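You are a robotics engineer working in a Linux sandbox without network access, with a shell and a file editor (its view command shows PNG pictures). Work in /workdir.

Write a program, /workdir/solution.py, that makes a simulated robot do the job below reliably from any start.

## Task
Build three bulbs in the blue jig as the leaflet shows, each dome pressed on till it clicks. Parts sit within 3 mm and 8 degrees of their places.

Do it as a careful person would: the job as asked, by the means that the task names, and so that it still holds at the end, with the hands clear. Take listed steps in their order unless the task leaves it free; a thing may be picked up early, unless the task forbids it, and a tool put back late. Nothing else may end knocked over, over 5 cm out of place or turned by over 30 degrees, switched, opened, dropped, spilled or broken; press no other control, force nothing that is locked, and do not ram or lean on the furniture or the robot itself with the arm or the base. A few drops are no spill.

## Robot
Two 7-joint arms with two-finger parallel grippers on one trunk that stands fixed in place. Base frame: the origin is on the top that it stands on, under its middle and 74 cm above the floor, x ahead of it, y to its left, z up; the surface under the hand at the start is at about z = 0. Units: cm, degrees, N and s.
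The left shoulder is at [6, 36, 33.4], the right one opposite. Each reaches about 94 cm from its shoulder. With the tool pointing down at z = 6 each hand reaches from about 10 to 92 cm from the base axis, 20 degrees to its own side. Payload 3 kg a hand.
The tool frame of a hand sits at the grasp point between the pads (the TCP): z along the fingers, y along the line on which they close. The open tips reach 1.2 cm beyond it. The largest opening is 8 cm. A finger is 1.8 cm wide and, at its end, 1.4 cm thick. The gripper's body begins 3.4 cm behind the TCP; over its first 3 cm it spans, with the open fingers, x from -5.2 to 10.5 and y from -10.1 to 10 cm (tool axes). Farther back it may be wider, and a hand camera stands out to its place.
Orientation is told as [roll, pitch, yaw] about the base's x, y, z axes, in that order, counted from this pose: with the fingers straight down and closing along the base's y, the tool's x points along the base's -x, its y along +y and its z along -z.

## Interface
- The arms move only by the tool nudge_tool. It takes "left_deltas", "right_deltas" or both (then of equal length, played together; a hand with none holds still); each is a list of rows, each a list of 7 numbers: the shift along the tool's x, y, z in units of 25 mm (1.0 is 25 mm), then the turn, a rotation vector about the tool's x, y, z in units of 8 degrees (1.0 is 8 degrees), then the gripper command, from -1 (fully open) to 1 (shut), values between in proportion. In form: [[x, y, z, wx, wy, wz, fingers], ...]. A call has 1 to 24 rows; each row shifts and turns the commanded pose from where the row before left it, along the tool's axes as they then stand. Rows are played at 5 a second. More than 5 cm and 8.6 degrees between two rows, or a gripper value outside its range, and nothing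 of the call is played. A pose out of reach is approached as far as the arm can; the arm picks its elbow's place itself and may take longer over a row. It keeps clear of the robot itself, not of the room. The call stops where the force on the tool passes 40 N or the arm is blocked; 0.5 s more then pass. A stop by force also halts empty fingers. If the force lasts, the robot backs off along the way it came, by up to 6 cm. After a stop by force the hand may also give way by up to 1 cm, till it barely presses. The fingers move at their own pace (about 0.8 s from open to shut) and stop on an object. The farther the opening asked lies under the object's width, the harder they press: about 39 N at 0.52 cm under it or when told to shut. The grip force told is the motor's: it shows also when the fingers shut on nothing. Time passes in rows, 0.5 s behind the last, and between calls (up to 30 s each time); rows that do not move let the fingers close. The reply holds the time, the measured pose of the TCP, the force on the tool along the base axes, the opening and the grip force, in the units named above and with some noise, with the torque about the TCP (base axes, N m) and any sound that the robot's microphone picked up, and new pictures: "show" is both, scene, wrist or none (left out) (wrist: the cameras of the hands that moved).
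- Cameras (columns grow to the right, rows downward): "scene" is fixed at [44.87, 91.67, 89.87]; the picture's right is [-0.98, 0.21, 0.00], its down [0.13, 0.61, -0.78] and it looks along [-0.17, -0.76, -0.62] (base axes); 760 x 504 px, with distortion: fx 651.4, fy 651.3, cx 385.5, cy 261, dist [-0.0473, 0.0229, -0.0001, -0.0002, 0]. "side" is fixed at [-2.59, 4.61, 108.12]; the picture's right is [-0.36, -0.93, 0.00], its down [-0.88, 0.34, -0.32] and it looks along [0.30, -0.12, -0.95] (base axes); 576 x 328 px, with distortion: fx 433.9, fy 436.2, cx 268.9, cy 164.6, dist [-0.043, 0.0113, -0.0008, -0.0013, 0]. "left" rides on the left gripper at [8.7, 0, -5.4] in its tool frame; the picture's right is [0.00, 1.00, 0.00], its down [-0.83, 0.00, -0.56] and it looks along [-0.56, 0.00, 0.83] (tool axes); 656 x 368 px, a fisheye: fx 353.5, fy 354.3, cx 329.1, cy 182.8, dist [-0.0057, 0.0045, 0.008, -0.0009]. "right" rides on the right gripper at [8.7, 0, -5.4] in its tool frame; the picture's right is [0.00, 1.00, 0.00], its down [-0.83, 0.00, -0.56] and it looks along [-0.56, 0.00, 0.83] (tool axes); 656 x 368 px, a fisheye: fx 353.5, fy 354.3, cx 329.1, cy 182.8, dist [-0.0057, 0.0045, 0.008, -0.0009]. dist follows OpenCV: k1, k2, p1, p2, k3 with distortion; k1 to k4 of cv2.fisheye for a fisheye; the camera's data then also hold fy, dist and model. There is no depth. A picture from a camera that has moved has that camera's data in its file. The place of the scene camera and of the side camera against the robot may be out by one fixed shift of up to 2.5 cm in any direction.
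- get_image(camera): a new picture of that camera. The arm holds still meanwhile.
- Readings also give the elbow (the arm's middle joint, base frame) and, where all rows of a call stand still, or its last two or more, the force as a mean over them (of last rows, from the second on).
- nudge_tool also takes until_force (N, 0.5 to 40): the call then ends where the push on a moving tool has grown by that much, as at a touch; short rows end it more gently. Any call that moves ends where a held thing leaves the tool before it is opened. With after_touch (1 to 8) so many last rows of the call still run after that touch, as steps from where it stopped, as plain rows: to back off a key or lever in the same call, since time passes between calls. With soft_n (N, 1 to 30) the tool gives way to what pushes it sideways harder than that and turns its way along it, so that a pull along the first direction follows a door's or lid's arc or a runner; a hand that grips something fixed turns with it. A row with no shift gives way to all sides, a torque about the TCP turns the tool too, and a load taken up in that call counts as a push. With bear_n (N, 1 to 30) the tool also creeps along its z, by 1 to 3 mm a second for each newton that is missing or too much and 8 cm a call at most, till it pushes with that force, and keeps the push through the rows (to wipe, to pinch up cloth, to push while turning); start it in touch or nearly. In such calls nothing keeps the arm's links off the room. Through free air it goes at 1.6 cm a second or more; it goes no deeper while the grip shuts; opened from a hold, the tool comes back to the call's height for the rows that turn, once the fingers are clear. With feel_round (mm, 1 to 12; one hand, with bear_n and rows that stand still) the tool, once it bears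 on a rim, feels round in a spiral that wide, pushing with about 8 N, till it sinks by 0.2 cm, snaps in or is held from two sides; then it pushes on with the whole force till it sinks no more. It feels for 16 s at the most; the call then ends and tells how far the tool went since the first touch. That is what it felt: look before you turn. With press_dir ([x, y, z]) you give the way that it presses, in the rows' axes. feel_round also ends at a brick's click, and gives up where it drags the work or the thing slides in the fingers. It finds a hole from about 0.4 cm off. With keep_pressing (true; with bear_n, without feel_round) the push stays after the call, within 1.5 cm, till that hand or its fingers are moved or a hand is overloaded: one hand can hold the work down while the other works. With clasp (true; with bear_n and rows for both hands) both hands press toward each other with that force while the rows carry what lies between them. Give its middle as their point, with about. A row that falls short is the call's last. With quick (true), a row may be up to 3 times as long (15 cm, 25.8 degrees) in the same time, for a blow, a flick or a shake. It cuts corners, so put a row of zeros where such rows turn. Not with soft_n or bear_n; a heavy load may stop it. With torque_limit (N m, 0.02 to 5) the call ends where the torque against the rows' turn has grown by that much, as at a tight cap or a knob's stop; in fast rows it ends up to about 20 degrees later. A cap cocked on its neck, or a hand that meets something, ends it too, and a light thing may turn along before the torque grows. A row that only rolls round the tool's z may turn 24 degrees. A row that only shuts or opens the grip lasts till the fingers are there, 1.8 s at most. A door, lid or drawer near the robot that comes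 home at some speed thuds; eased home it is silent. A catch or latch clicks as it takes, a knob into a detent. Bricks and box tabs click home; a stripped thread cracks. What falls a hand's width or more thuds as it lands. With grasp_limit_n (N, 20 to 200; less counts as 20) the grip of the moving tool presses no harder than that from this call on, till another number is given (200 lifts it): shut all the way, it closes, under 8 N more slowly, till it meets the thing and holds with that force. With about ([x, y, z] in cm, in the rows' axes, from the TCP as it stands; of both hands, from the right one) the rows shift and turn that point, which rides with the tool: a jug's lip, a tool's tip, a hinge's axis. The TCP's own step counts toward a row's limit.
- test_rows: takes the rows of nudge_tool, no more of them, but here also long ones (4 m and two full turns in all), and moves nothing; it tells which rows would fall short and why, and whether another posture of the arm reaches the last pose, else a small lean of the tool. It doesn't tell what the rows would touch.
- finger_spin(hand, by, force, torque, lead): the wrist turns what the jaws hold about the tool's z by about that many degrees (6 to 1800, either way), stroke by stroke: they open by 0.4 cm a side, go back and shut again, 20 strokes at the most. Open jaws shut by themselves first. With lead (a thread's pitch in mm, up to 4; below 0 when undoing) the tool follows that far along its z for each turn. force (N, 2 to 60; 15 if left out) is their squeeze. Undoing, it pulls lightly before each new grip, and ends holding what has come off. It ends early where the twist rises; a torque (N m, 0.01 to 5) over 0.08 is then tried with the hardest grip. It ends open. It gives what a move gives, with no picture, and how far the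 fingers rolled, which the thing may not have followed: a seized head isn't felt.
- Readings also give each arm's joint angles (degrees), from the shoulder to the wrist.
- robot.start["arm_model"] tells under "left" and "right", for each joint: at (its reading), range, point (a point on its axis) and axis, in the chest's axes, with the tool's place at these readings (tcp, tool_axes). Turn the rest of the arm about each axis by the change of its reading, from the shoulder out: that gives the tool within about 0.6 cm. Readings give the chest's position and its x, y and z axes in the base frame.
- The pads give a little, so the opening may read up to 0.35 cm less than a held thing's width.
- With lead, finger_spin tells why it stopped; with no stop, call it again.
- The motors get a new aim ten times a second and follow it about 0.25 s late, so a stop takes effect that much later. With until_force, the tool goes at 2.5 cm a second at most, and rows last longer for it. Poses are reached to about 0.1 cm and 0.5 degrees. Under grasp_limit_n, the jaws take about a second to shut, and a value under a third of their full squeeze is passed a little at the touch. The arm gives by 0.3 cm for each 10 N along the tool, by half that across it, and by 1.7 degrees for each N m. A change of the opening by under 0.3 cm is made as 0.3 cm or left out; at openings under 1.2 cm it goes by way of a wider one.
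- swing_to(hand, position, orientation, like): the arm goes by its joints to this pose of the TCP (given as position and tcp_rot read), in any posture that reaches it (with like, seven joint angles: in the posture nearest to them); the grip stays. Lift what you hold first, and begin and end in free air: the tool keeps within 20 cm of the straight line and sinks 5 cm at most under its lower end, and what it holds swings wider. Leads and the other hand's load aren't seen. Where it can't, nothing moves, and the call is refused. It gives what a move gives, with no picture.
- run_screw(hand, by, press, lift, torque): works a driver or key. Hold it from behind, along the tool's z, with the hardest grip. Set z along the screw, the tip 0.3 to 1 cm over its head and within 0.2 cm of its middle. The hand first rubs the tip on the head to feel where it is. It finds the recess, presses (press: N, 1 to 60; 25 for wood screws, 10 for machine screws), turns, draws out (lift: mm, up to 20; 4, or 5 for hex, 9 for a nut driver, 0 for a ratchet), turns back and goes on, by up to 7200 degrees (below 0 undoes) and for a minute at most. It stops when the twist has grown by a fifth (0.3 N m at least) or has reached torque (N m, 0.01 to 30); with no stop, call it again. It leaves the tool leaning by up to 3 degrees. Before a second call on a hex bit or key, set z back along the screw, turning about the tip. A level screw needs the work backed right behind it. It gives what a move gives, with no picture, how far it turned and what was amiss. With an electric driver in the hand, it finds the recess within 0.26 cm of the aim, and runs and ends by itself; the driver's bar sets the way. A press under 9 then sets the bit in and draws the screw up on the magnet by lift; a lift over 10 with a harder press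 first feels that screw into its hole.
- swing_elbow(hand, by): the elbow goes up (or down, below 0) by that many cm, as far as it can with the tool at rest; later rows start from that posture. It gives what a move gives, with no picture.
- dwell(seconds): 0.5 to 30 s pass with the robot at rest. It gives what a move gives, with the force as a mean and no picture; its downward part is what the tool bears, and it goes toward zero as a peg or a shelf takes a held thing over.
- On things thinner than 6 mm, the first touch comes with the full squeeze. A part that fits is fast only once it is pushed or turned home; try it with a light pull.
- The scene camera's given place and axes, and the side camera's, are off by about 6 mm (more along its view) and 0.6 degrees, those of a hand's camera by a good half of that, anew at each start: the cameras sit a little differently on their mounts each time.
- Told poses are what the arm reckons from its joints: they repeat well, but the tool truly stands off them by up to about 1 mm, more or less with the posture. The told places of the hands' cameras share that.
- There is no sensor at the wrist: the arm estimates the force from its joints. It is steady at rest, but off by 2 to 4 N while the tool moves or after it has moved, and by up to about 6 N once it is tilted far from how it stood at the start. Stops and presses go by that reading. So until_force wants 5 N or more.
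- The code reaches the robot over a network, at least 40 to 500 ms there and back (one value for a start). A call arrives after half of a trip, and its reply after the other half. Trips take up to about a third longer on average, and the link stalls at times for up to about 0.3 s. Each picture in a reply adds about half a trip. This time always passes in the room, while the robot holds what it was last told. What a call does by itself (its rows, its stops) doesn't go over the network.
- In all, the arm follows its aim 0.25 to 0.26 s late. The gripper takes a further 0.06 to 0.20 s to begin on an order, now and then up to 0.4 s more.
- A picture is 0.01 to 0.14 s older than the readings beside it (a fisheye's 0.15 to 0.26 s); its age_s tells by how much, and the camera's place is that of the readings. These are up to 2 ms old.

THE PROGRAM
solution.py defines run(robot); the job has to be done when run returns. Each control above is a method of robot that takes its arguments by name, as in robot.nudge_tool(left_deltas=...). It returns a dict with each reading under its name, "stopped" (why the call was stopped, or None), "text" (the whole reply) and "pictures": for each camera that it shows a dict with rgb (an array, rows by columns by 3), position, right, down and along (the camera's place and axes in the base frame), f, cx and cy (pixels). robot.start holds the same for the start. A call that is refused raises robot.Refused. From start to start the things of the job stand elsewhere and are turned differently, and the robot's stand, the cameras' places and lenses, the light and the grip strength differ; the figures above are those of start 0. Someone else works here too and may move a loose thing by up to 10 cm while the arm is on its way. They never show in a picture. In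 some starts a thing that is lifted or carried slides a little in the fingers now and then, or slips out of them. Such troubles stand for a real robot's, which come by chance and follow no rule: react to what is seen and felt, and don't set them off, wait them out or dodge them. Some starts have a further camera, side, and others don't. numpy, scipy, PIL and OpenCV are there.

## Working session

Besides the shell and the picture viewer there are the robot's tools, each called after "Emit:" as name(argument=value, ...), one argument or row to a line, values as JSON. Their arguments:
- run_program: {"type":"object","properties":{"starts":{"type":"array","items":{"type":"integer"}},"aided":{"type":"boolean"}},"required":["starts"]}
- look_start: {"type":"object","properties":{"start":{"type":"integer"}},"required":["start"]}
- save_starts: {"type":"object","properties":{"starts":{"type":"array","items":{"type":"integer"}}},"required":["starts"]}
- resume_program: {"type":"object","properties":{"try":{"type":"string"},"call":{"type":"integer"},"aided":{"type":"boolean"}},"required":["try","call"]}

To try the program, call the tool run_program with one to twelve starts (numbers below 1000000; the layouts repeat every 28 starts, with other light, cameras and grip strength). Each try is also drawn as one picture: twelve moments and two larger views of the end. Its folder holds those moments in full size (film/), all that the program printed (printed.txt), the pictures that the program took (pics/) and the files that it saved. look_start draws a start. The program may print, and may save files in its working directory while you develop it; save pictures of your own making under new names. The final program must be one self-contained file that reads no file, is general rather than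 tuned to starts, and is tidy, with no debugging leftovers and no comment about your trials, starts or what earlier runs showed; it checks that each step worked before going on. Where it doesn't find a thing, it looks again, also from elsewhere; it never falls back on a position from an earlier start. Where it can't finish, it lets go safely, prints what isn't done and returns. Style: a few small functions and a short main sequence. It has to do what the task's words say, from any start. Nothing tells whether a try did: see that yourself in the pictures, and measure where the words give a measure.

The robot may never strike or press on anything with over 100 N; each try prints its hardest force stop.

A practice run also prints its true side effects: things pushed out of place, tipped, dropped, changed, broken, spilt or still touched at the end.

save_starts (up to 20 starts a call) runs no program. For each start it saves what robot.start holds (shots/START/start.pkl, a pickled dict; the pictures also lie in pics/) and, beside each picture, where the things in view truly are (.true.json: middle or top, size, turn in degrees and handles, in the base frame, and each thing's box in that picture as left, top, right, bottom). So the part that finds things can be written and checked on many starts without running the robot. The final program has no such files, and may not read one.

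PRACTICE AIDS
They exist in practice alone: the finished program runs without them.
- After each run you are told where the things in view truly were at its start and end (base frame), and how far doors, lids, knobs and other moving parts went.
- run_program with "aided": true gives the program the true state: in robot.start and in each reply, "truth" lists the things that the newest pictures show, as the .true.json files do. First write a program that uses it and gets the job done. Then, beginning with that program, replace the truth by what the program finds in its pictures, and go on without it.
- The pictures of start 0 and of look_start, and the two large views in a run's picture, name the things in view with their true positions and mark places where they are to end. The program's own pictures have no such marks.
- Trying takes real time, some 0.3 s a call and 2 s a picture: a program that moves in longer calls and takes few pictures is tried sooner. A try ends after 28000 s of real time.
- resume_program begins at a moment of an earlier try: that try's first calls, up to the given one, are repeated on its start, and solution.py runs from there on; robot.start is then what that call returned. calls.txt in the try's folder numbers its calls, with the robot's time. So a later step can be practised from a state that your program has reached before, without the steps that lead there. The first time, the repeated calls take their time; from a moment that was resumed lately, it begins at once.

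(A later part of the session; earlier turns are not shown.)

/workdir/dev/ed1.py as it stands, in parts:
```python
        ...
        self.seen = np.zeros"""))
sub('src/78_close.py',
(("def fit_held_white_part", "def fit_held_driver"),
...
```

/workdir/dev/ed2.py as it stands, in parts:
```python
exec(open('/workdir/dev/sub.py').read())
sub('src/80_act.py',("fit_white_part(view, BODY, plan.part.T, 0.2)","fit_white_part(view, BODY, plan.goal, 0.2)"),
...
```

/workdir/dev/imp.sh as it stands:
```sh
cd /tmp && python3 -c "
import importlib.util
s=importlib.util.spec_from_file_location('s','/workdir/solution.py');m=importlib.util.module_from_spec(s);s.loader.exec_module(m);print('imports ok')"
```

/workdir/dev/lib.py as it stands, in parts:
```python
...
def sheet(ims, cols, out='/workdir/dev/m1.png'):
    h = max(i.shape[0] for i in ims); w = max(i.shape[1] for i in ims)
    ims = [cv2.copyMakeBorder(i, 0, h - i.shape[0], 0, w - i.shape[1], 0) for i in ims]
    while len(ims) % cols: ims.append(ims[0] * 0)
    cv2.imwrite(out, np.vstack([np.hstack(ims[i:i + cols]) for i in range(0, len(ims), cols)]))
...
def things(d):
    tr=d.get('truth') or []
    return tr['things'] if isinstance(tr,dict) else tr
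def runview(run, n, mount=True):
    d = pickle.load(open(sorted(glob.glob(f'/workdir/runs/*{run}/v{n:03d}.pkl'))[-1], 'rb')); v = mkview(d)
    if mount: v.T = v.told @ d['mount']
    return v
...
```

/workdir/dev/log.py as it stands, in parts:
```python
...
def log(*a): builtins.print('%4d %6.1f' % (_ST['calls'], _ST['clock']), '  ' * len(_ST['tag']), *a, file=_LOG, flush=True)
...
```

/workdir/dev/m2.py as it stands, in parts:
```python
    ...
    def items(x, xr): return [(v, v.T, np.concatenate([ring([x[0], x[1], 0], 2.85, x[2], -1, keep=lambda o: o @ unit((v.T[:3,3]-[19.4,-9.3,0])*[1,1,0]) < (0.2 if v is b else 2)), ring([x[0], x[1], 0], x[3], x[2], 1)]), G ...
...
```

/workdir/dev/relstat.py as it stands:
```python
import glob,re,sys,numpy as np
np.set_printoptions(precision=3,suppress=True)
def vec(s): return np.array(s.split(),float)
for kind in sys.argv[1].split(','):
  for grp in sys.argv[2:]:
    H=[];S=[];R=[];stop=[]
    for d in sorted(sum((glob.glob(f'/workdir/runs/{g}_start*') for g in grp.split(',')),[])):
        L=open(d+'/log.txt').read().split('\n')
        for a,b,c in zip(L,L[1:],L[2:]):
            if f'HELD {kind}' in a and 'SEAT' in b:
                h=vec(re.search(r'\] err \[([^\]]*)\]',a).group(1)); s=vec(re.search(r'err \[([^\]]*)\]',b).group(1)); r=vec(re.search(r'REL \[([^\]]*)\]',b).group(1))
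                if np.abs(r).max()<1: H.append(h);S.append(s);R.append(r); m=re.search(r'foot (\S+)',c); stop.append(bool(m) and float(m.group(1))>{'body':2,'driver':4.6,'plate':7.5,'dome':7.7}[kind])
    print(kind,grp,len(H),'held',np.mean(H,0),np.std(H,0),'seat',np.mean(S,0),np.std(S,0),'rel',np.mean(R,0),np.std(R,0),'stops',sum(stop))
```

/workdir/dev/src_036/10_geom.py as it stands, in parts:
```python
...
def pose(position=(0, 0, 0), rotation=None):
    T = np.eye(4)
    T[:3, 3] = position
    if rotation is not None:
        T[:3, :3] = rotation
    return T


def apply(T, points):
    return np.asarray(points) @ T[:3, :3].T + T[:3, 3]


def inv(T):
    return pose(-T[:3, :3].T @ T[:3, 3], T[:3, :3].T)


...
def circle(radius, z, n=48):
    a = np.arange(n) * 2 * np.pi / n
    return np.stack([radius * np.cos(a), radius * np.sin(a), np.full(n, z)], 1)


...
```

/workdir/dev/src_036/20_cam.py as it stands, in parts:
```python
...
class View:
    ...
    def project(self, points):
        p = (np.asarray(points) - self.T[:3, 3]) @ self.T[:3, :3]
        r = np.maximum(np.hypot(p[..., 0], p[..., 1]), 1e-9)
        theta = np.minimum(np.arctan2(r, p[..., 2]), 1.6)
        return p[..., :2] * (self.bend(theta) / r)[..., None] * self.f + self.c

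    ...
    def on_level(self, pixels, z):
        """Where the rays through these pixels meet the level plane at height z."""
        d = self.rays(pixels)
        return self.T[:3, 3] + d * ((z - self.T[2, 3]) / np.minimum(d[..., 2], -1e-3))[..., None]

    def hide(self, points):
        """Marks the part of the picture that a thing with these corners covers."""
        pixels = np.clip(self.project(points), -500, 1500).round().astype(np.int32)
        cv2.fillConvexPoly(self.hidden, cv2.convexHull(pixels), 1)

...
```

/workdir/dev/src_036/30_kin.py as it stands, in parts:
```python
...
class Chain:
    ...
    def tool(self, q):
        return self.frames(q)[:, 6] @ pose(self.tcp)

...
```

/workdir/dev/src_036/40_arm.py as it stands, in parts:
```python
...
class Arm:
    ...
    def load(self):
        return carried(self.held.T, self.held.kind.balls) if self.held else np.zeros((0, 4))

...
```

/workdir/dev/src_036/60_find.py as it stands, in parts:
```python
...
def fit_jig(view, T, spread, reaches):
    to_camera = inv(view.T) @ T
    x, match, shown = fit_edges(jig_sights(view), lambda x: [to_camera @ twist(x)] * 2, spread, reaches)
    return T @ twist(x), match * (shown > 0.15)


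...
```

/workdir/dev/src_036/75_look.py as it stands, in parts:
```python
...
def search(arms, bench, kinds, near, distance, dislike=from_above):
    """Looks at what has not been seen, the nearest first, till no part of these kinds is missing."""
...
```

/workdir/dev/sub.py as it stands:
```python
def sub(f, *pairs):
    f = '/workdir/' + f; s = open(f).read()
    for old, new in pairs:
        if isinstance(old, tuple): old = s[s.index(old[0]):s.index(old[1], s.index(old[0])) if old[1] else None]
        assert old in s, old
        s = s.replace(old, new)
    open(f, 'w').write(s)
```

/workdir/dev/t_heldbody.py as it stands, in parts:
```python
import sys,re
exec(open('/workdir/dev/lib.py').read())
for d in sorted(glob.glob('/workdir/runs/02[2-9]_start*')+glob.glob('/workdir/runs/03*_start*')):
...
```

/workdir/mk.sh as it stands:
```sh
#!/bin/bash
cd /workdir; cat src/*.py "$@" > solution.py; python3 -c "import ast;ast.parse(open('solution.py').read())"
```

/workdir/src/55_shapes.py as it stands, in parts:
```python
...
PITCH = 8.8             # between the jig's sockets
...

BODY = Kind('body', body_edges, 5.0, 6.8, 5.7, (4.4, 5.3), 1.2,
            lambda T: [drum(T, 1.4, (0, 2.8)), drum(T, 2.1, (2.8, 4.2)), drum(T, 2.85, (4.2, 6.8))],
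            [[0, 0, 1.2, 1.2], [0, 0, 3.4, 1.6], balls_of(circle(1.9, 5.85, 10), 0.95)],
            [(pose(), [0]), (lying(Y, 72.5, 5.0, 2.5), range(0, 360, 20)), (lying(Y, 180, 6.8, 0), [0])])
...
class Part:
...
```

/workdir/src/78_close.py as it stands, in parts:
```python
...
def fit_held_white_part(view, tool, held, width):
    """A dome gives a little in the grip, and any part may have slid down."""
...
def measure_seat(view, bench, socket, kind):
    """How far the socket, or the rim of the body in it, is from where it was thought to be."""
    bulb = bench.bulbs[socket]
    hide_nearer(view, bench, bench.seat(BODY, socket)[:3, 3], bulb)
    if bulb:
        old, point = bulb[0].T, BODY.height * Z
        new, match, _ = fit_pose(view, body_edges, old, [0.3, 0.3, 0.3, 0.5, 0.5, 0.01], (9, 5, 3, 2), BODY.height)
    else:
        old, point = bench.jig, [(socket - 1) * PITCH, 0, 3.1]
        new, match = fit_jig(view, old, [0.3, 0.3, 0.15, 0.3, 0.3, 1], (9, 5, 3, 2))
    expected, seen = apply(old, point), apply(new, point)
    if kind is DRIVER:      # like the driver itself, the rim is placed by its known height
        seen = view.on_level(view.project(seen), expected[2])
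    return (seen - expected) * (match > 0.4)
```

```bash
cd /workdir && python3 - <<'EOF'
exec(open('/workdir/dev/lib.py').read())
ims=[]
for n in (66,67,68):
    v=runview('039_start146',n); im=np.clip(v.rgb[:,:,::-1]*1.5,0,255).astype(np.uint8)
    w=v.d['w']
    im=cv2.resize(im[250:368,110:260],None,fx=4,fy=4,interpolation=cv2.INTER_CUBIC)
    for z in (1.2,0.5,0,-0.5,-1,-1.5,-2):
        q=(v.project(apply(v.tool,np.array([[0.9,-w/2,z]])))[0]-[110,250])*4
        cv2.circle(im,(int(q[0]),int(q[1])),3,(0,0,255),-1); cv2.putText(im,str(z),(int(q[0])+8,int(q[1])+4),0,0.45,(0,0,255),1)
    ims.append(im)
    if n in (66,67):
        for t in things(v.d):
            if 'body' in t['name']: print(n,t['name'],apply(inv(v.tool),np.array(t['centre'])),t.get('tilt'),w)
sheet(ims,3)
EOF
```

```text
66 bulb body [6.22 6.17 5.79] 0 5.62
66 bulb body [-6.18 -6.32  5.81] 0 5.62
66 bulb body [ 0.15 -0.08  2.  ] 1 5.62
67 bulb body [ 1.24  8.3  10.17] 0 7.24
67 bulb body [-2.98 -8.55  7.33] 0 7.24
67 bulb body [ 0.04 -0.9   2.13] 34 7.24
```

View /workdir/dev/m1.png

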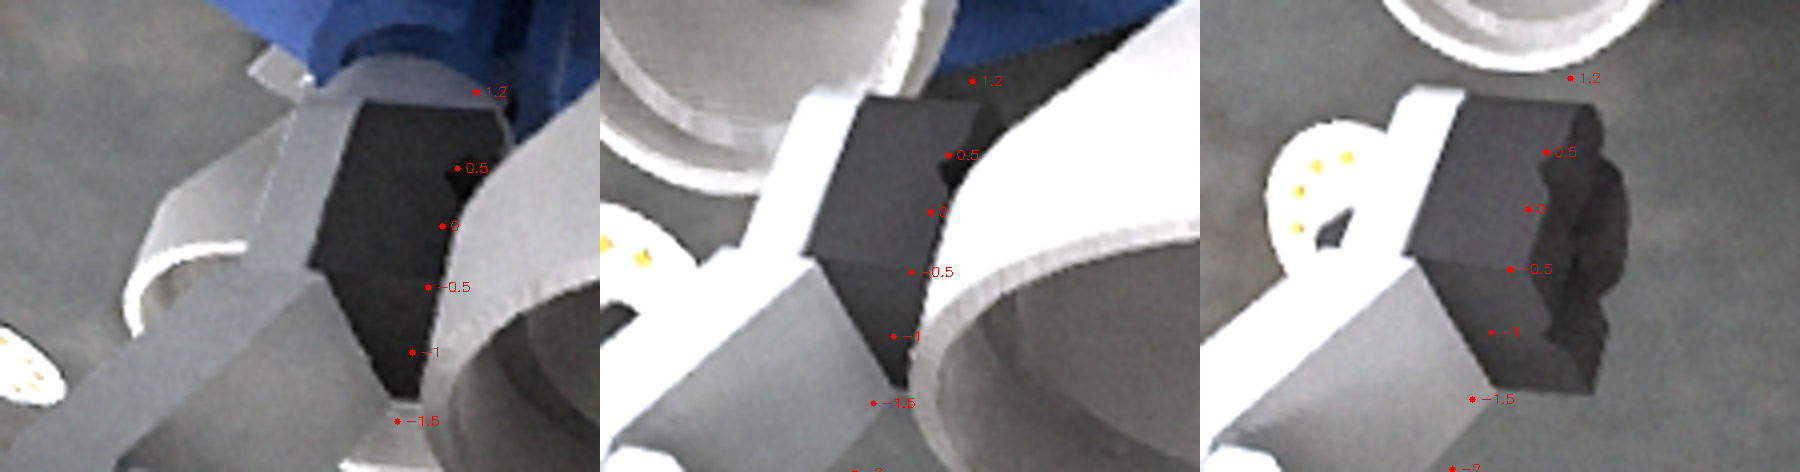

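```bash
cd /workdir && cat src/50_edges.py && sed -n 1,60p src/75_look.py && grep -n "def fit_jig" -A12 src/60_find.py && grep -n "def hide_robot" -A14 src/40_arm.py
```

```text
# ---------------------------------------------------------------- fitting outlines to pictures
# A shape is a function of the eye's place in the thing's frame. It gives the edges that can be seen
# from there as rows of [point, direction across the edge toward its brighter side].

GLARE = 0.4     # by about so many pixels, bright things may look larger or smaller all round


def edge(points, tangents, brighter, eye):
    across = unit(np.cross(tangents, points - eye))
    return np.stack([points, across * np.sign((across * brighter).sum(1))[:, None]], 1)


def hoop(radius, z, brighter, eye, n=48, centre=0.0):
    """A level circle, brighter on its outside (1) or its inside (-1)."""
    out = circle(1.0, 0.0, n)
    return edge(centre + radius * out + z * Z, out[:, [1, 0, 2]] * [-1, 1, 0], brighter * out, eye)


def line(a, b, brighter, eye, n):
    a, b = np.array(a, float), np.array(b, float)
    return edge(a + np.outer((np.arange(n) + 0.5) / n, b - a), b - a, brighter, eye)


def lathe_outline(profile, eye, n=48):
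    """The outline of a bright, convex, turned thing, given its (r, z) corners from bottom to top."""
    steps = np.diff(profile, axis=0)
    normals = unit(steps[:, ::-1] * [1, -1])
    out = circle(1.0, 0.0, n)
    rest = normals[:, 1] * eye[2] - (normals * profile[:-1]).sum(1)
    facing = np.outer(normals[:, 0], out @ eye) + rest[:, None] > 0
    k, a = np.nonzero(facing[:-1] != facing[1:])
    outward = normals[k] + normals[k + 1]
    edges = [edge(profile[k + 1, :1] * out[a] + profile[k + 1, 1:] * Z, out[a][:, [1, 0, 2]] * [-1, 1, 0],
                  -outward[:, :1] * out[a] - outward[:, 1:] * Z, eye)]
    cosines = -rest / np.where(normals[:, 0] > 0, normals[:, 0] * np.hypot(*eye[:2]) + 1e-9, np.nan)
    for k in np.flatnonzero(np.abs(cosines) < 1):
        count = max(round(np.linalg.norm(steps[k]) * n / 18), 1)
        along = profile[k] + np.outer((np.arange(count) + 0.5) / count, steps[k])
        for angle in np.arctan2(eye[1], eye[0]) + np.arccos(cosines[k]) * np.array([-1, 1]):
            plane = np.array([[np.cos(angle), np.sin(angle), 0], Z])
            edges.append(np.stack([along @ plane, np.tile(-normals[k] @ plane, (count, 1))], 1))
    return np.concatenate(edges)


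def passes(edges, eye, z, centre=0.0):
    """How far from the axis the lines of sight to the edges cross the height z."""
    points = edges[:, 0]
    crossing = points + (eye - points) * ((z - points[:, 2]) / (eye[2] - points[:, 2]))[:, None]
    return np.linalg.norm((crossing - centre)[:, :2], axis=1)


def find_edges(view, image, edges, T, reach):
    """Looks for each edge within reach (pixels) of where the pose T in the camera's frame puts it.

    Gives the normal of the plane of sight through it, whether it is in view and whether it was found."""
    points, across = apply(T, edges[:, 0]), edges[:, 1] @ T[:3, :3].T
    pixel = np.linalg.norm(points, axis=1, keepdims=True) / view.f[0]
    sideways = np.cross(unit(points), across)
    offsets = np.arange(-reach - 1.5, reach + 1.6, 0.5)
    spots = points[:, None, None] + pixel[:, None, None] * (
        offsets[:, None, None] * across[:, None, None] + np.array([[-1.0], [0], [1]]) * sideways[:, None, None])
    pixels = view.project(apply(view.T, spots))
    slope = 2 * ndimage.gaussian_filter1d(sample(image, pixels).mean(2), 1.2, 1, order=1)
    before, here, after = slope[:, 2:-4], slope[:, 3:-3], slope[:, 4:-2]
    peaks = here * (here >= before) * (here > after) * view.shows(pixels[:, 3:-3, 1])
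    rows = np.arange(len(edges))
    best = (peaks * np.exp(-0.5 * (offsets[3:-3] / reach) ** 2)).argmax(1)
    a, b, c = before[rows, best], here[rows, best], after[rows, best]
    shift = offsets[3:-3][best] + np.clip(0.25 * (a - c) / np.minimum(a - 2 * b + c, -1e-6), -0.5, 0.5)
    normals = unit(np.cross(sideways, points + shift[:, None] * pixel * across))
    shown = view.shows(pixels[:, len(offsets) // 2, 1])
    return normals, shown, shown & (peaks[rows, best] > 3)


def fit_edges(sights, places, spread, reaches):
    """Fits parameters x, which are expected within spread of 0, to the pictures.

    sights lists (view, image, shape); places(x) gives the pose of each shape in its camera's frame.
    Returns x, the share of the edges in view that match, and the share of the edges in view."""
    spread = np.r_[spread, GLARE]
    x = np.zeros(len(spread))
    for reach in reaches:
        seen = []
        for (view, image, shape), T in zip(sights, places(x[:-1])):
            edges = shape(inv(T)[:3, 3])
            normals, shown, found = find_edges(view, image, edges, T, reach)
            seen.append((edges[found, 0], normals[found] * view.f[0], shown))

        def misses(x):
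            return x[-1] + np.concatenate([(unit(apply(T, points)) * normals).sum(1)
                                           for (points, normals, _), T in zip(seen, places(x[:-1]))])

        start = misses(x)
        slopes = np.stack([(misses(x + 1e-3 * step) - start) * 1e3 for step in np.diag(spread)], 1)
        left = start
        for tolerance in np.geomspace(reach, max(reach / 5, 0.4), 4):
            weighted = slopes.T / (1 + (left / tolerance) ** 2) / 0.8 ** 2
            step = -np.linalg.solve(weighted @ slopes + np.eye(len(x)), weighted @ start + x / spread)
            left = start + slopes @ step
        x = x + step * spread
    shown = np.concatenate([s for _, _, s in seen])
    return x[:-1], (np.abs(left) < 1).sum() / max(shown.sum(), 1), shown.mean()


def fit_pose(view, shape, T, spread, reaches, pivot):
    """The pose near T at which the shape fits best; spread is along and about the base's axes."""
    centre = pose(apply(T, pivot * Z))
    to_camera, rest = inv(view.T) @ centre, inv(centre) @ T
    x, match, shown = fit_edges([(view, view.grey, shape)], lambda x: [to_camera @ twist(x) @ rest], spread, reaches)
    return centre @ twist(x) @ rest, match, shown
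# ---------------------------------------------------------------- looking round

def go(arm, bench, q, T):
    arm.other.park(bench.solids())
    arm.travel(q, bench.solids(), T)


def from_above(swivel, tilt, R):
    return abs(swivel) / 120 + abs(tilt) / 12


def look_at(arms, bench, point, distance, dislike=from_above):
    """A picture of the point by the arm that can take it best, or None."""
    point = np.array(point, float)
    options = [(*arm.viewpoint(point, distance, bench.solids(), dislike), arm) for arm in arms]
    for _, q, T, arm in sorted(options, key=lambda option: option[0] + option[3].parked):
        if q is not None:
            try:
                go(arm, bench, q, T)
            except Stuck:
                continue
            view = arm.look()
            arm.hide_robot(view)
            return view
    return None


def find_jig(arms, bench):
    """Looks along the bench for a blue oblong, and makes sure of it from right above."""
    views = []
    for y, distance in ((-20, 55), (10, 50), (-45, 50), (-20, 42), (40, 50), (-70, 50)):
        views += filter(None, [look_at(arms, bench, [30, y, 0], distance)])
        jig, score = guess_jig(views)
        view = score > 0.3 and look_at(arms, bench, jig[:3, 3], 42)
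        if view:
            views.append(view)
            jig, match = fit_jig(view, guess_jig([view])[0], [1, 1, 0.5, 0.5, 0.5, 3], (10, 6, 4, 3, 2))
            if match > 0.7:
                return bench.set_jig(jig)
    raise Stuck('the jig was not found')


def calibrate(arm, bench, swivels):
    """Learns from pictures of the jig how the hand's camera sits, and where the jig is."""
    views = []
    for wanted, distance in zip(swivels, (20, 27, 20)):
        def dislike(swivel, tilt, R):
            return abs(swivel - wanted) / 30 + np.degrees(np.arccos(-R[2, 2])) / 15

        tries = (look_at([arm], bench, apply(bench.jig, 2 * Z), distance + more, dislike) for more in (0, 8, 20))
        views += islice(filter(None, tries), 1)
    views = [view for view in views if view.shows(view.project(apply(bench.jig, grid([-9, 9], [0], [2])))).any()]
    if views:
        mount, jig, match = fit_mount(views, bench.jig)
        if match > 0.6:
            arm.mount, arm.calibrated = mount, True
            bench.set_jig(jig)


def survey(arms, bench):
226:def fit_jig(view, T, spread, reaches):
227-    to_camera = inv(view.T) @ T
228-    x, match, shown = fit_edges(jig_sights(view), lambda x: [to_camera @ twist(x)] * 2, spread, reaches)
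229-    return T @ twist(x), match * (shown > 0.15)
230-
231-
232-def fit_mount(views, jig):
233-    """How the camera really sits against its told place and where the jig is, from pictures of it."""
234-    for view in views:
235-        view.T = view.told
236-        seen, _ = fit_jig(view, jig, [1, 1, 0.4, 0.5, 0.5, 2], (16, 10, 6, 4, 3, 2))
237-        view.T = jig @ inv(seen) @ view.told
238-    offsets = [inv(view.T) @ jig for view in views]
112:    def hide_robot(self, view):
113-        hide_fingers(view, self.tool, self.width)
114-        view.hide_balls(np.vstack([self.chain.balls(self.joints)[0, :15], self.other.balls(self.other.joints)]))
115-        for base in (self.base, self.other.base):
116-            view.hide(base + np.vstack([circle(7, 0), circle(5.5, 14), grid([-14, -2], [-9.5, 9.5], [0, 2])]))
117-        view.hide(np.vstack([circle(5, 0), circle(5, 5)]))
118-        view.hide(grid([-12, 7.6], [-3, 3], [8, 11]))
119-
120-    @property
121-    def load(self):
122-        return carried(self.held.T, self.held.kind.balls) if self.held else np.zeros((0, 4))
123-
124-    def balls(self, q):
125-        hand = carried(self.chain.tool(q)[0], PALM[PALM[:, 3] > 1])
126-        return np.vstack([self.chain.balls(q)[0], hand, balls_of(self.chain.tool(q)[:, :3, 3], 5)])
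```

```bash
cd /workdir && cat src/20_cam.py && sed -n 60,130p src/75_look.py
```

```text
# ---------------------------------------------------------------- cameras

class View:
    """A picture with its camera. T is the camera's pose: x right, y down, z along."""

    def __init__(self, picture):
        rgb = np.asarray(picture['rgb'], np.float32) + 1
        some = rgb[::4, ::4].reshape(-1, 3)
        colourful = np.ptp(some, axis=1) / some.mean(1)
        greys = some[colourful < max(0.35, np.percentile(colourful, 20))]
        cast = np.median(greys / greys.mean(1, keepdims=True), 0)
        self.rgb = rgb / cast * (80 / np.percentile(greys.mean(1), 45))     # the top comes out a grey of about 80
        self.grey = self.rgb.mean(2)
        smooth = cv2.GaussianBlur(self.rgb, (0, 0), 0.8)
        r, g, b = np.moveaxis(smooth / (smooth.sum(2, keepdims=True) + 40), 2, 0)
        self.blue, self.green = b - 0.7 * r - 0.3 * g, g - np.maximum(r, b)
        self.yellow, self.red = np.minimum(r, g) - b, r - np.maximum(g, b)
        self.hidden = np.zeros(self.grey.shape, np.uint8)
        self.f = np.array([picture['f'], picture.get('fy', picture['f'])], float)
        self.c = np.array([picture['cx'], picture['cy']], float)
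        self.k = np.array(picture.get('dist', np.zeros(5)), float)
        self.fisheye = picture.get('model') == 'fisheye'
        axes = np.array([picture['right'], picture['down'], picture['along']], float).T
        self.told = pose(picture['position'], Rotation.from_matrix(axes).as_matrix())
        self.T = self.told

    @property
    def eye(self):
        return self.T[:3, 3]

    def bend(self, theta):
        """Distance from the picture's centre, in focal lengths, of a ray at this angle."""
        k = self.k
        if self.fisheye:
            t = theta ** 2
            return theta * (1 + t * (k[0] + t * (k[1] + t * (k[2] + t * k[3]))))
        r = np.tan(np.minimum(theta, 1.1))
        return r * (1 + r ** 2 * (k[0] + r ** 2 * k[1]))

    def project(self, points):
        p = (np.asarray(points) - self.T[:3, 3]) @ self.T[:3, :3]
        r = np.maximum(np.hypot(p[..., 0], p[..., 1]), 1e-9)
        theta = np.minimum(np.arctan2(r, p[..., 2]), 1.6)
        return p[..., :2] * (self.bend(theta) / r)[..., None] * self.f + self.c

    def rays(self, pixels):
        d = (np.asarray(pixels, float) - self.c) / self.f
        r = np.maximum(np.linalg.norm(d, axis=-1), 1e-9)
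        angles = np.linspace(0, 1.4 if self.fisheye else 1.1, 600)
        theta = np.interp(r, self.bend(angles), angles)
        local = np.concatenate([d * (np.sin(theta) / r)[..., None], np.cos(theta)[..., None]], -1)
        return local @ self.T[:3, :3].T

    def on_level(self, pixels, z):
        """Where the rays through these pixels meet the level plane at height z."""
        d = self.rays(pixels)
        return self.T[:3, 3] + d * ((z - self.T[2, 3]) / np.minimum(d[..., 2], -1e-3))[..., None]

    def hide(self, points):
        """Marks the part of the picture that a thing with these corners covers."""
        pixels = np.clip(self.project(points), -500, 1500).round().astype(np.int32)
        cv2.fillConvexPoly(self.hidden, cv2.convexHull(pixels), 1)

    def hide_balls(self, balls):
        offsets = balls[:, :3] - self.eye
        for ball, offset in zip(balls, offsets):
            if offset @ self.T[:3, 2] > ball[3]:
                across = unit(np.cross(offset, self.T[:3, 0]))
                self.hide(ball[:3] + circle(ball[3], 0, 12) @ [across, np.cross(unit(offset), across), Z])

    def scale(self, point):
        """Pixels for each cm at the point."""
        return self.f[0] / np.linalg.norm(point - self.eye)

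    def patch(self, image, point, size, fineness):
        """A square of the picture round the point, size cm wide, and what takes points to its pixels."""
        zoom, middle, n = fineness / self.scale(point), self.project(point), int(size * fineness)
        if zoom < 0.8:
            image = cv2.GaussianBlur(image, (0, 0), 0.4 / zoom)
        pixels = middle + (grid(range(n), range(n))[:, ::-1].reshape(n, n, 2) - n // 2) / zoom
        return sample(image, pixels), pixels, lambda points: (self.project(points) - middle) * zoom + n // 2

    def shows(self, pixels):
        x, y = np.moveaxis(np.round(pixels).astype(int), -1, 0)
        rows, columns = self.hidden.shape
        inside = (x > 1) & (x < columns - 2) & (y > 1) & (y < rows - 2)
        return inside & (self.hidden[y * inside, x * inside] == 0)


def sample(image, pixels):
    """The picture's values at (sub)pixels of any shape."""
    flat = np.asarray(pixels, np.float32).reshape(-1, 2)
    rows = np.resize(flat, (-(-len(flat) // 1024), 1024, 2))
    out = cv2.remap(image, rows, None, cv2.INTER_LINEAR, borderMode=cv2.BORDER_REPLICATE)
    return out.reshape((-1,) + image.shape[2:])[:len(flat)].reshape(pixels.shape[:-1] + image.shape[2:])


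def survey(arms, bench):
    """Finds the jig, the things round it and the parts."""
    find_jig(arms, bench)
    for swivels in ((-90, 0, 90), (-45, 20, 60)):
        for arm in sorted(arms, key=lambda arm: -abs(bench.jig[1, 3] - arm.base[1])):
            if not arm.calibrated:
                calibrate(arm, bench, swivels)
    points = [(x, bench.jig[1, 3] + y, 0) for x, y in ((18, -36), (40, -36), (40, 0), (18, 0), (18, 40), (40, 40))]
    views = list(filter(None, (look_at(arms, bench, point, 42) for point in points)))
    bench.find_fixtures(views)
    for view in views:
        bench.notice(view)
    search(arms, bench, KINDS, bench.jig[:3, 3], 36)


def search(arms, bench, kinds, near, distance, dislike=from_above):
    """Looks at what has not been seen, the nearest first, till no part of these kinds is missing."""
    robot = [*MAST[:1], *(drum(pose(arm.base), 9, (0, 9)) for arm in arms)]
    wanted = bench.within(CELLS) & (clearance(balls_of(CELLS.reshape(-1, 3), 0)[:, None], robot + bench.fixed)
                                    > 0).reshape(CELLS.shape[:2])
    remote = np.linalg.norm(CELLS - near, axis=-1)
    for _ in range(14):
        wanted &= ~bench.seen
        need = cv2.GaussianBlur(wanted.astype(np.float32), (0, 0), 7) * wanted
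        if need.max() < 0.1 or all(bench.missing(kind) <= 0 for kind in kinds):
            return
        point = CELLS.reshape(-1, 3)[((need > 0.1) * (need + 0.3) / (remote + 15)).argmax()]
        wanted &= np.linalg.norm(CELLS - point, axis=-1) > 7
        view = look_at(arms, bench, point, distance, dislike)
        if view:
            bench.notice(view)


def search_anew(arms, bench, kind, near):
    """Goes over the whole bench for a part that is missing: from above, from the side and from nearer by.

    Where there seem to be too many of another kind, it may have been taken for one of them."""
    for distance, slant in ((36, 0), (30, 24), (28, 0)):
        for part in sorted(bench.parts, key=lambda part: np.linalg.norm(part.middle - near)):
            if bench.missing(kind) > 0 > bench.missing(part.kind) and part in bench.parts and not part.inspected:
                with suppress(Stuck):
                    inspect(arms, bench, part)
        if bench.missing(kind) > 0:
            bench.seen[:] = False
            search(arms, bench, [kind], near, distance, lambda swivel, tilt, R: from_above(swivel, tilt - slant, R))


def inspect(arms, bench, part):
    """Takes a close look at a loose part, and forgets it if it isn't there."""
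    def dislike(swivel, tilt, R):
        return abs(swivel) / 120 + (abs(tilt - 24) / 10 if part.kind is DRIVER else tilt / 12 + 3 * (tilt > 20))

    for distance in (16, 21, 26, 33, 42)[part.kind is not BODY or not part.upright:]:
        view = look_at(arms, bench, part.middle, distance, dislike)
        if view is None:
            continue
        part.distance = np.inf
        bench.notice(view)
        if part not in bench.parts:
            raise Stuck(f'the {part.kind.name} is gone')
        part.inspected = np.isfinite(part.distance)
        if part.inspected and part.kind is BODY and part.upright:
            angle = pocket_turn(view, part.T)
            part.T, part.inspected = part.T @ pose(rotation=turn(Z, angle or 0)), angle is not None
        if part.inspected:
            return
    bench.parts.remove(part)
    raise Stuck(f"the {part.kind.name} can't be made out")
```

```bash
cd /workdir && cat > dev/t_seat2.py <<'EOF'
exec(open('/workdir/dev/lib.py').read())
import re
def cases(grp):
    for d in sorted(sum((glob.glob(f'/workdir/runs/{g}_start*') for g in grp.split(',')),[])):
        B=pickle.load(open(d+'/bench.pkl','rb')); L=open(d+'/log.txt').read().split('\n')
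        for a,b,c in zip(L,L[1:],L[2:]):
            if 'HELD body' in b and 'SEAT' in c and ' pic ' in a:
                n=int(re.search(r'pic (\d+)',a).group(1)); v=runview(d.split('/')[-1],n)
                yield d[-12:],n,v,B['jig']
for grp in sys.argv[1:]:
    res={}
    for name,n,v,jig in cases(grp):
        d=v.d; held=Part(BODY,d['held'][1]); T,m=fit_held_white_part(v,v.tool,held,d['w']); held.T=T
        c=apply(v.tool@T,3.4*Z); bodies=[t for t in things(d) if t['name'].endswith('body')]
        tb=min(bodies,key=lambda t:np.linalg.norm(t['centre']-c)); he=c-tb['centre']
        if np.abs(he).max()>1: continue
        sock=int(np.argmin([np.linalg.norm((apply(jig,(i-1)*PITCH*X)-c)[:2]) for i in range(3)]))
        v.hide(apply(v.tool,held.hull))
        seat=apply(jig,[(sock-1)*PITCH,0,1.2])
        for t in bodies:
            p=Part(BODY,pose(np.array(t['centre'])-3.4*Z))
            if t is not tb and np.linalg.norm(p.middle-v.eye)<np.linalg.norm(seat-v.eye): v.hide(p.hull)
        tc=np.array([round(jig[0,3]-.2)+.2,round(jig[1,3])-(sock-1)*PITCH,3.1]); point=[(sock-1)*PITCH,0,3.1]; exp=apply(jig,point)
        R=v.tool[:3,:3]; out={'prior':exp}
        for tag,sp in (('now',[.3,.3,.15,.3,.3,1]),('tight',[.2,.2,.04,.2,.2,.4]),('tighter',[.12,.12,.03,.1,.1,.3])):
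            new,match=fit_jig(v,jig,sp,(9,5,3,2)); seen=apply(new,point) if match>.4 else exp
            out[tag]=seen; out[tag+'_lev']=v.on_level(v.project(seen),3.1)
        for k,s in out.items(): res.setdefault(k,[]).append(np.r_[((s-tc)@R)[:2],((s-tc-he)@R)[:2]])
        res.setdefault('heldprior',[]).append(np.r_[(he@R)[:2],((apply(v.tool@d['held'][1],3.4*Z)-tb['centre'])@R)[:2]])
    for k,r in res.items():
        r=np.array(r); print(grp,k.ljust(12),len(r),'mean',r.mean(0).round(3),'sd',r.std(0).round(3),'rms %.3f'%np.sqrt((r[:,2:]**2).sum(1).mean()),'max %.2f'%np.linalg.norm(r[:,2:],axis=1).max(), '>.2:',(np.linalg.norm(r[:,2:],axis=1)>.2).sum())
EOF
python3 dev/t_seat2.py 037,038,039 035,036
```

```text
037,038,039 prior        57 mean [ 0.02 -0.01  0.11 -0.02] sd [0.03 0.05 0.09 0.09] rms 0.168 max 0.34 >.2: 11
037,038,039 now          57 mean [-0.03 -0.    0.06 -0.01] sd [0.11 0.08 0.09 0.03] rms 0.114 max 0.22 >.2: 2
037,038,039 now_lev      57 mean [ 0.   -0.    0.09 -0.01] sd [0.09 0.08 0.06 0.03] rms 0.114 max 0.29 >.2: 1
037,038,039 tight        57 mean [-0.01 -0.    0.09 -0.01] sd [0.08 0.08 0.05 0.03] rms 0.107 max 0.26 >.2: 1
037,038,039 tight_lev    57 mean [ 0.01 -0.    0.1  -0.01] sd [0.08 0.08 0.06 0.03] rms 0.116 max 0.29 >.2: 2
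037,038,039 tighter      57 mean [ 0.   -0.    0.09 -0.01] sd [0.08 0.08 0.06 0.03] rms 0.112 max 0.27 >.2: 1
037,038,039 tighter_lev  57 mean [ 0.01 -0.    0.1  -0.01] sd [0.08 0.08 0.06 0.03] rms 0.118 max 0.30 >.2: 2
037,038,039 heldprior    57 mean [-0.09  0.01 -0.03 -0.01] sd [0.08 0.08 0.09 0.06] rms 0.113 max 0.27 >.2: 1
035,036 prior        73 mean [-0.    0.    0.07 -0.  ] sd [0.06 0.07 0.1  0.1 ] rms 0.162 max 0.39 >.2: 15
035,036 now          73 mean [-0.03 -0.    0.05 -0.01] sd [0.07 0.08 0.07 0.03] rms 0.095 max 0.19 >.2: 0
035,036 now_lev      73 mean [-0.02 -0.    0.06 -0.01] sd [0.08 0.08 0.07 0.03] rms 0.097 max 0.22 >.2: 2
035,036 tight        73 mean [-0.02 -0.    0.06 -0.01] sd [0.07 0.08 0.07 0.03] rms 0.096 max 0.20 >.2: 0
035,036 tight_lev    73 mean [-0.01 -0.    0.06 -0.01] sd [0.08 0.08 0.07 0.03] rms 0.098 max 0.21 >.2: 2
035,036 tighter      73 mean [-0.02 -0.    0.06 -0.01] sd [0.07 0.08 0.07 0.03] rms 0.098 max 0.20 >.2: 1
035,036 tighter_lev  73 mean [-0.01 -0.    0.06 -0.01] sd [0.07 0.08 0.07 0.03] rms 0.099 max 0.21 >.2: 2
035,036 heldprior    73 mean [-0.08  0.01 -0.04  0.01] sd [0.1  0.08 0.09 0.06] rms 0.117 max 0.26 >.2: 4
```

```bash
cd /workdir && python3 - <<'EOF'
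import glob,re
for d in sorted(glob.glob('runs/0[23]*_start*')):
    try: L=open(d+'/log.txt').read().split('\n')
    except: continue
    for a,b,c in zip(L,L[1:],L[2:]):
        if 'HELD body' in a and 'SEAT' in b:
            m=re.search(r'foot (\S+)',c)
            if m and float(m.group(1))>2: print(d[5:],re.search(r'REL \[[^\]]*\]',b).group(0) if 'REL' in b else '',m.group(1),a[a.find('tilt'):])
EOF
```

```text
021_start109 REL [0.27 0.12 1.62] 2.68 tilt 0.3/4 yaw -90/-89.0
021_start109 REL [0.06 0.15 1.55] 2.67 tilt 0.3/0 yaw -90/-89.0
021_start109 REL [-0.04  0.12  1.53] 2.68 tilt 0.5/2 yaw -90/-89.0
021_start109 REL [-0.16  0.12  1.56] 4.56 tilt 0.3/3 yaw -90/-89.0
021_start109 REL [-0.15  0.12  1.56] 2.67 tilt 0.8/2 yaw -90/-89.0
021_start109 REL [-0.05  0.06  1.54] 2.67 tilt 0.2/1 yaw -90/-89.0
021_start109 REL [0.   0.1  1.56] 2.68 tilt 0.6/1 yaw -90/-89.0
023_start123 REL [ 0.05 -0.03 -0.05] 2.65 tilt 0.6/0 yaw -89/91.0
023_start132 REL [ 0.01  0.   -0.07] 2.16 tilt 0.7/0 yaw 90/-89.0
024_start160 REL [ 0.08  0.02 -0.05] 2.71 tilt 0.2/0 yaw 90/-91.0
026_start167 REL [-0.18 -0.01  0.23] 2.70 tilt 0.6/0 yaw -90/89.0
026_start167 REL [-0.15 -0.02  0.19] 2.69 tilt 0.1/1 yaw -90/89.0
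026_start169 REL [ 0.1  -0.01 -0.12] 2.68 tilt 0.5/1 yaw -91/-91.0
028_start179 REL [ 0.04  0.03 -0.1 ] 2.70 tilt 0.4/0 yaw 90/90.0
031_start196 REL [-0.    0.01  0.06] 2.81 tilt 0.9/1 yaw 90/-85.0
032_start205 REL [ 0.   -0.09  0.03] 2.78 tilt 0.4/0 yaw 90/90.0
032_start205 REL [ 0.   -0.06  0.02] 2.74 tilt 0.1/0 yaw 91/91.0
033_start224 REL [-0.03 -0.04  0.13] 2.73 tilt 0.2/0 yaw 91/-91.0
036_start314 REL [ 0.02  0.06 -0.13] 2.70 tilt 0.6/0 yaw -90/89.0
037_start173 REL [-0.16 -0.03  0.28] 2.80 tilt 1.4/0 yaw -90/-90.0
037_start188 REL [-0.23 -0.05  0.17] 2.82 tilt 0.7/0 yaw 90/-91.0
038_start149 REL [-0.23 -0.02  0.28] 2.80 tilt 0.8/0 yaw 89/89.0
038_start149 REL [-0.12  0.01  0.26] 2.80 tilt 0.4/1 yaw 90/90.0
039_start146 REL [ 0.09  0.06 -0.16] 2.70 tilt 1.1/0 yaw 90/89.0
039_start146 REL [ 0.15  0.06 -0.1 ] 2.68 tilt 0.1/1 yaw 90/89.0
039_start146 REL [ 0.14 -0.03 -0.14] 2.87 tilt 0.2/1 yaw 90/89.0
039_start149 REL [-0.27  0.01  0.31] 2.81 tilt 0.7/0 yaw 90/90.0
039_start149 REL [-0.14  0.    0.24] 2.83 tilt 0.3/1 yaw 90/90.0
```

```bash
cd /workdir && python3 dev/relstat.py body,driver,plate,dome 029,032,035,036
```

```text
body 029,032,035,036 151 held [-0.051  0.007  0.066] [0.081 0.078 0.048] seat [-0.024 -0.001  0.024] [0.084 0.075 0.064] rel [ 0.027 -0.009 -0.042] [0.046 0.037 0.069] stops 3
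driver 029,032,035,036 142 held [ 0.069  0.003 -0.006] [0.103 0.081 0.068] seat [ 0.053  0.002 -0.   ] [0.086 0.08  0.003] rel [-0.016  0.001  0.006] [0.082 0.041 0.068] stops 3
plate 029,032,035,036 135 held [-0.04   0.     0.124] [0.081 0.078 0.058] seat [-0.015  0.003  0.081] [0.067 0.073 0.028] rel [ 0.025  0.003 -0.043] [0.049 0.039 0.048] stops 0
dome 029,032,035,036 135 held [ 0.001  0.01  -0.037] [0.079 0.081 0.045] seat [-0.024  0.007  0.1  ] [0.074 0.073 0.031] rel [-0.026 -0.003  0.136] [0.042 0.044 0.035] stops 1
```

```bash
cd /workdir && sed -i "s/d=v.d; held=Part(BODY,d\['held'\]\[1\]); T,m=/d=v.d; v.hidden[:]=0; held=Part(BODY,d['held'][1]); T,m=/; s/        v.hide(apply(v.tool,held.hull))/        v.hide(apply(v.tool,held.hull)); hide_fingers(v,v.tool,d['w'])/" dev/t_seat2.py && python3 dev/t_seat2.py 037,038,039 035,036 | grep -v tighter
```

```text
037,038,039 prior        57 mean [ 0.02 -0.01  0.06 -0.02] sd [0.03 0.05 0.1  0.09] rms 0.146 max 0.30 >.2: 7
037,038,039 now          57 mean [-0.03 -0.    0.   -0.01] sd [0.11 0.08 0.08 0.03] rms 0.087 max 0.25 >.2: 3
037,038,039 now_lev      57 mean [ 0.   -0.    0.04 -0.01] sd [0.09 0.08 0.06 0.03] rms 0.076 max 0.21 >.2: 1
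037,038,039 tight        57 mean [-0.01 -0.    0.03 -0.01] sd [0.08 0.08 0.05 0.03] rms 0.067 max 0.18 >.2: 0
037,038,039 tight_lev    57 mean [ 0.01 -0.    0.04 -0.01] sd [0.08 0.08 0.05 0.03] rms 0.076 max 0.21 >.2: 1
037,038,039 heldprior    57 mean [-0.04  0.01 -0.03 -0.01] sd [0.09 0.08 0.09 0.06] rms 0.113 max 0.27 >.2: 1
035,036 prior        73 mean [-0.    0.    0.05 -0.01] sd [0.06 0.07 0.09 0.1 ] rms 0.147 max 0.34 >.2: 11
035,036 now          73 mean [-0.03 -0.    0.03 -0.01] sd [0.07 0.08 0.04 0.03] rms 0.061 max 0.12 >.2: 0
035,036 now_lev      73 mean [-0.01 -0.    0.04 -0.01] sd [0.08 0.08 0.04 0.03] rms 0.065 max 0.15 >.2: 0
035,036 tight        73 mean [-0.02 -0.    0.04 -0.01] sd [0.07 0.08 0.04 0.03] rms 0.062 max 0.13 >.2: 0
035,036 tight_lev    73 mean [-0.01 -0.    0.04 -0.01] sd [0.08 0.08 0.04 0.03] rms 0.066 max 0.15 >.2: 0
035,036 heldprior    73 mean [-0.06  0.01 -0.04  0.01] sd [0.08 0.08 0.09 0.06] rms 0.117 max 0.26 >.2: 4
```

```bash
cd /workdir && python3 - <<'EOF'
exec(open('/workdir/dev/sub.py').read())
sub('src/78_close.py',("fit_jig(view, old, [0.3, 0.3, 0.15, 0.3, 0.3, 1], (9, 5, 3, 2))","fit_jig(view, old, [0.2, 0.2, 0.04, 0.2, 0.2, 0.4], (9, 5, 3, 2))"))
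sub('src/55_shapes.py',("(4.4, 5.3), 1.2","(4.75, 5.3), 1.2"))
EOF
cat dev/x_bodies.py; cat dev/t_plan.py; (timeout 560 python3 dev/t_plan.py $(seq 0 13) > dev/tp_a.txt 2>&1 &  timeout 560 python3 dev/t_plan.py $(seq 14 27) > dev/tp_b.txt 2>&1; wait); tail -n 30 dev/tp_a.txt dev/tp_b.txt | cut -c1-200
```

```text
# ==== dev: bodies only
_fa2 = fit_all
def fit_all(arms, bench, kind):
    if kind is BODY: _fa2(arms, bench, kind)
exec(open('/workdir/dev/lib.py').read()); exec(open('/workdir/dev/mock.py').read()); exec(open('/workdir/dev/truth.py').read())
KN={k.name:k for k in KINDS}
def load(s,name='bench'):
    f=sorted(glob.glob(f'/workdir/runs/*_start{s}/{name}.pkl'))[-1]
    d=pickle.load(open(f,'rb')); b=Bench()
    for k in 'jig tray fixed screens seen'.split(): setattr(b,k,d[k])
    b.origin=pose(b.jig[:3,3])
    b.parts=[Part(KN[n],T,m,dd) for n,T,m,dd in d['parts']]
    b.bulbs=[[Part(KN[n],T,m,dd) for n,T,m,dd in bu] for bu in d.get('bulbs',[[],[],[]])]
    if abs(b.fixed[4][1][0]-14.6)<.01: b.fixed[4:5]=[box(b.jig, (-12.5, 12.5), (-3, 3), (0, JIG_TOP)),*[drum(b.jig @ pose(x * X), 0.5, (0, 0.55)) for x in (-13.55, 13.55)]]
    b.fixed.append(box(b.jig, (-14.7, 14.7), (-1.15, 1.15), (0, 0.32)))
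    m=Mock(s); reading=dict(m.start)
    arms=L,R=Arm(m,reading,'left'),Arm(m,reading,'right'); L.other,R.other=R,L
    for a in arms: a.park(Bench().solids()); a.calibrated=True
    return arms,b,d
def desc(p): return '%s c%.1f s%s lean%.0f'%(p.arm.name[0],p.cost,p.socket if p.socket is not None else p.goal[:2,3].round(),np.degrees(np.arccos(-(p.part.T@p.grasp.tool)[2,2])))
if __name__=='__main__':
  for s in map(int,sys.argv[1:]):
    arms,b,d=load(s); out=[]; t0=time.process_time()
    for kind in KINDS:
      for _ in range(12):
        if not b.open_sockets(kind): break
        t=time.process_time()
        p=choose_plan(arms,b,kind); dt=time.process_time()-t; dt=' %.0fs'%dt if dt>8 else ''
        if p is None:
            part=b.loose(kind)[0]; out.append('FAIL %s%s%s socks%s'%(kind.name,part.middle[:2].round(),dt,b.open_sockets(kind))); b.parts.remove(part); k=b.open_sockets(kind)[0]; part.T=b.seat(kind,k); b.bulbs[k].append(part); continue
        lean=round(180-tilt_of(p.grasp.tool))
        out.append(p.part.kind.name[:2]+('' if p.socket is not None else '%s>%s'%(p.part.middle[:2].round(),p.goal[:2,3].round())).replace('.','').replace('  ',' ').replace('[ ','[')+p.arm.name[0].upper()+'%.0f'%p.cost+('/%d'%lean if lean else '')+dt)
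        p.part.T=p.goal; p.part.moved=True
        if p.socket is not None: b.parts.remove(p.part); p.part.T=b.seat(kind,p.socket); b.bulbs[p.socket].append(p.part)
    print(s%28,b.jig[1,3].round(),' '.join(out),'%.0fs'%(time.process_time()-t0),flush=True)
==> dev/tp_a.txt <==
Traceback (most recent call last):
  File "/workdir/dev/t_plan.py", line 19, in <module>
    arms,b,d=load(s); out=[]; t0=time.process_time()
             ~~~~^^^
  File "/workdir/dev/t_plan.py", line 4, in load
    f=sorted(glob.glob(f'/workdir/runs/*_start{s}/{name}.pkl'))[-1]
      ~~~~~~~~~~~~~~~~~~~~~~~~~~~~~~~~~~~~~~~~~~~~~~~~~~~~~~~~~^^^^
IndexError: list index out of range

==> dev/tp_b.txt <==
Traceback (most recent call last):
  File "/workdir/dev/t_plan.py", line 19, in <module>
    arms,b,d=load(s); out=[]; t0=time.process_time()
             ~~~~^^^
  File "/workdir/dev/t_plan.py", line 4, in load
    f=sorted(glob.glob(f'/workdir/runs/*_start{s}/{name}.pkl'))[-1]
      ~~~~~~~~~~~~~~~~~~~~~~~~~~~~~~~~~~~~~~~~~~~~~~~~~~~~~~~~~^^^^
IndexError: list index out of range
```

```bash
cd /workdir && cat > dev/plan_all.sh <<'EOF'
cd /workdir; L=($(cat dev/latest_benches.txt))
timeout 570 python3 dev/t_plan.py ${L[@]:0:14} > dev/tp_a.txt 2>&1 &
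timeout 570 python3 dev/t_plan.py ${L[@]:14} > dev/tp_b.txt 2>&1; wait
cat dev/tp_a.txt dev/tp_b.txt | wc -l; grep -h "FAIL\|Error" dev/tp_a.txt dev/tp_b.txt; awk '{print $1":"$NF}' dev/tp_a.txt dev/tp_b.txt | xargs
EOF
bash dev/plan_all.sh; ./mk.sh dev/log.py dev/x_bodies.py && bash dev/imp.sh
```

```text
28
0:9s 1:14s 2:28s 3:9s 4:11s 5:19s 6:10s 7:16s 8:21s 9:10s 10:8s 11:15s 12:26s 13:22s 14:18s 15:10s 16:14s 17:7s 18:17s 19:10s 20:7s 21:14s 22:7s 23:28s 24:28s 25:9s 26:14s 27:25s
imports ok
```

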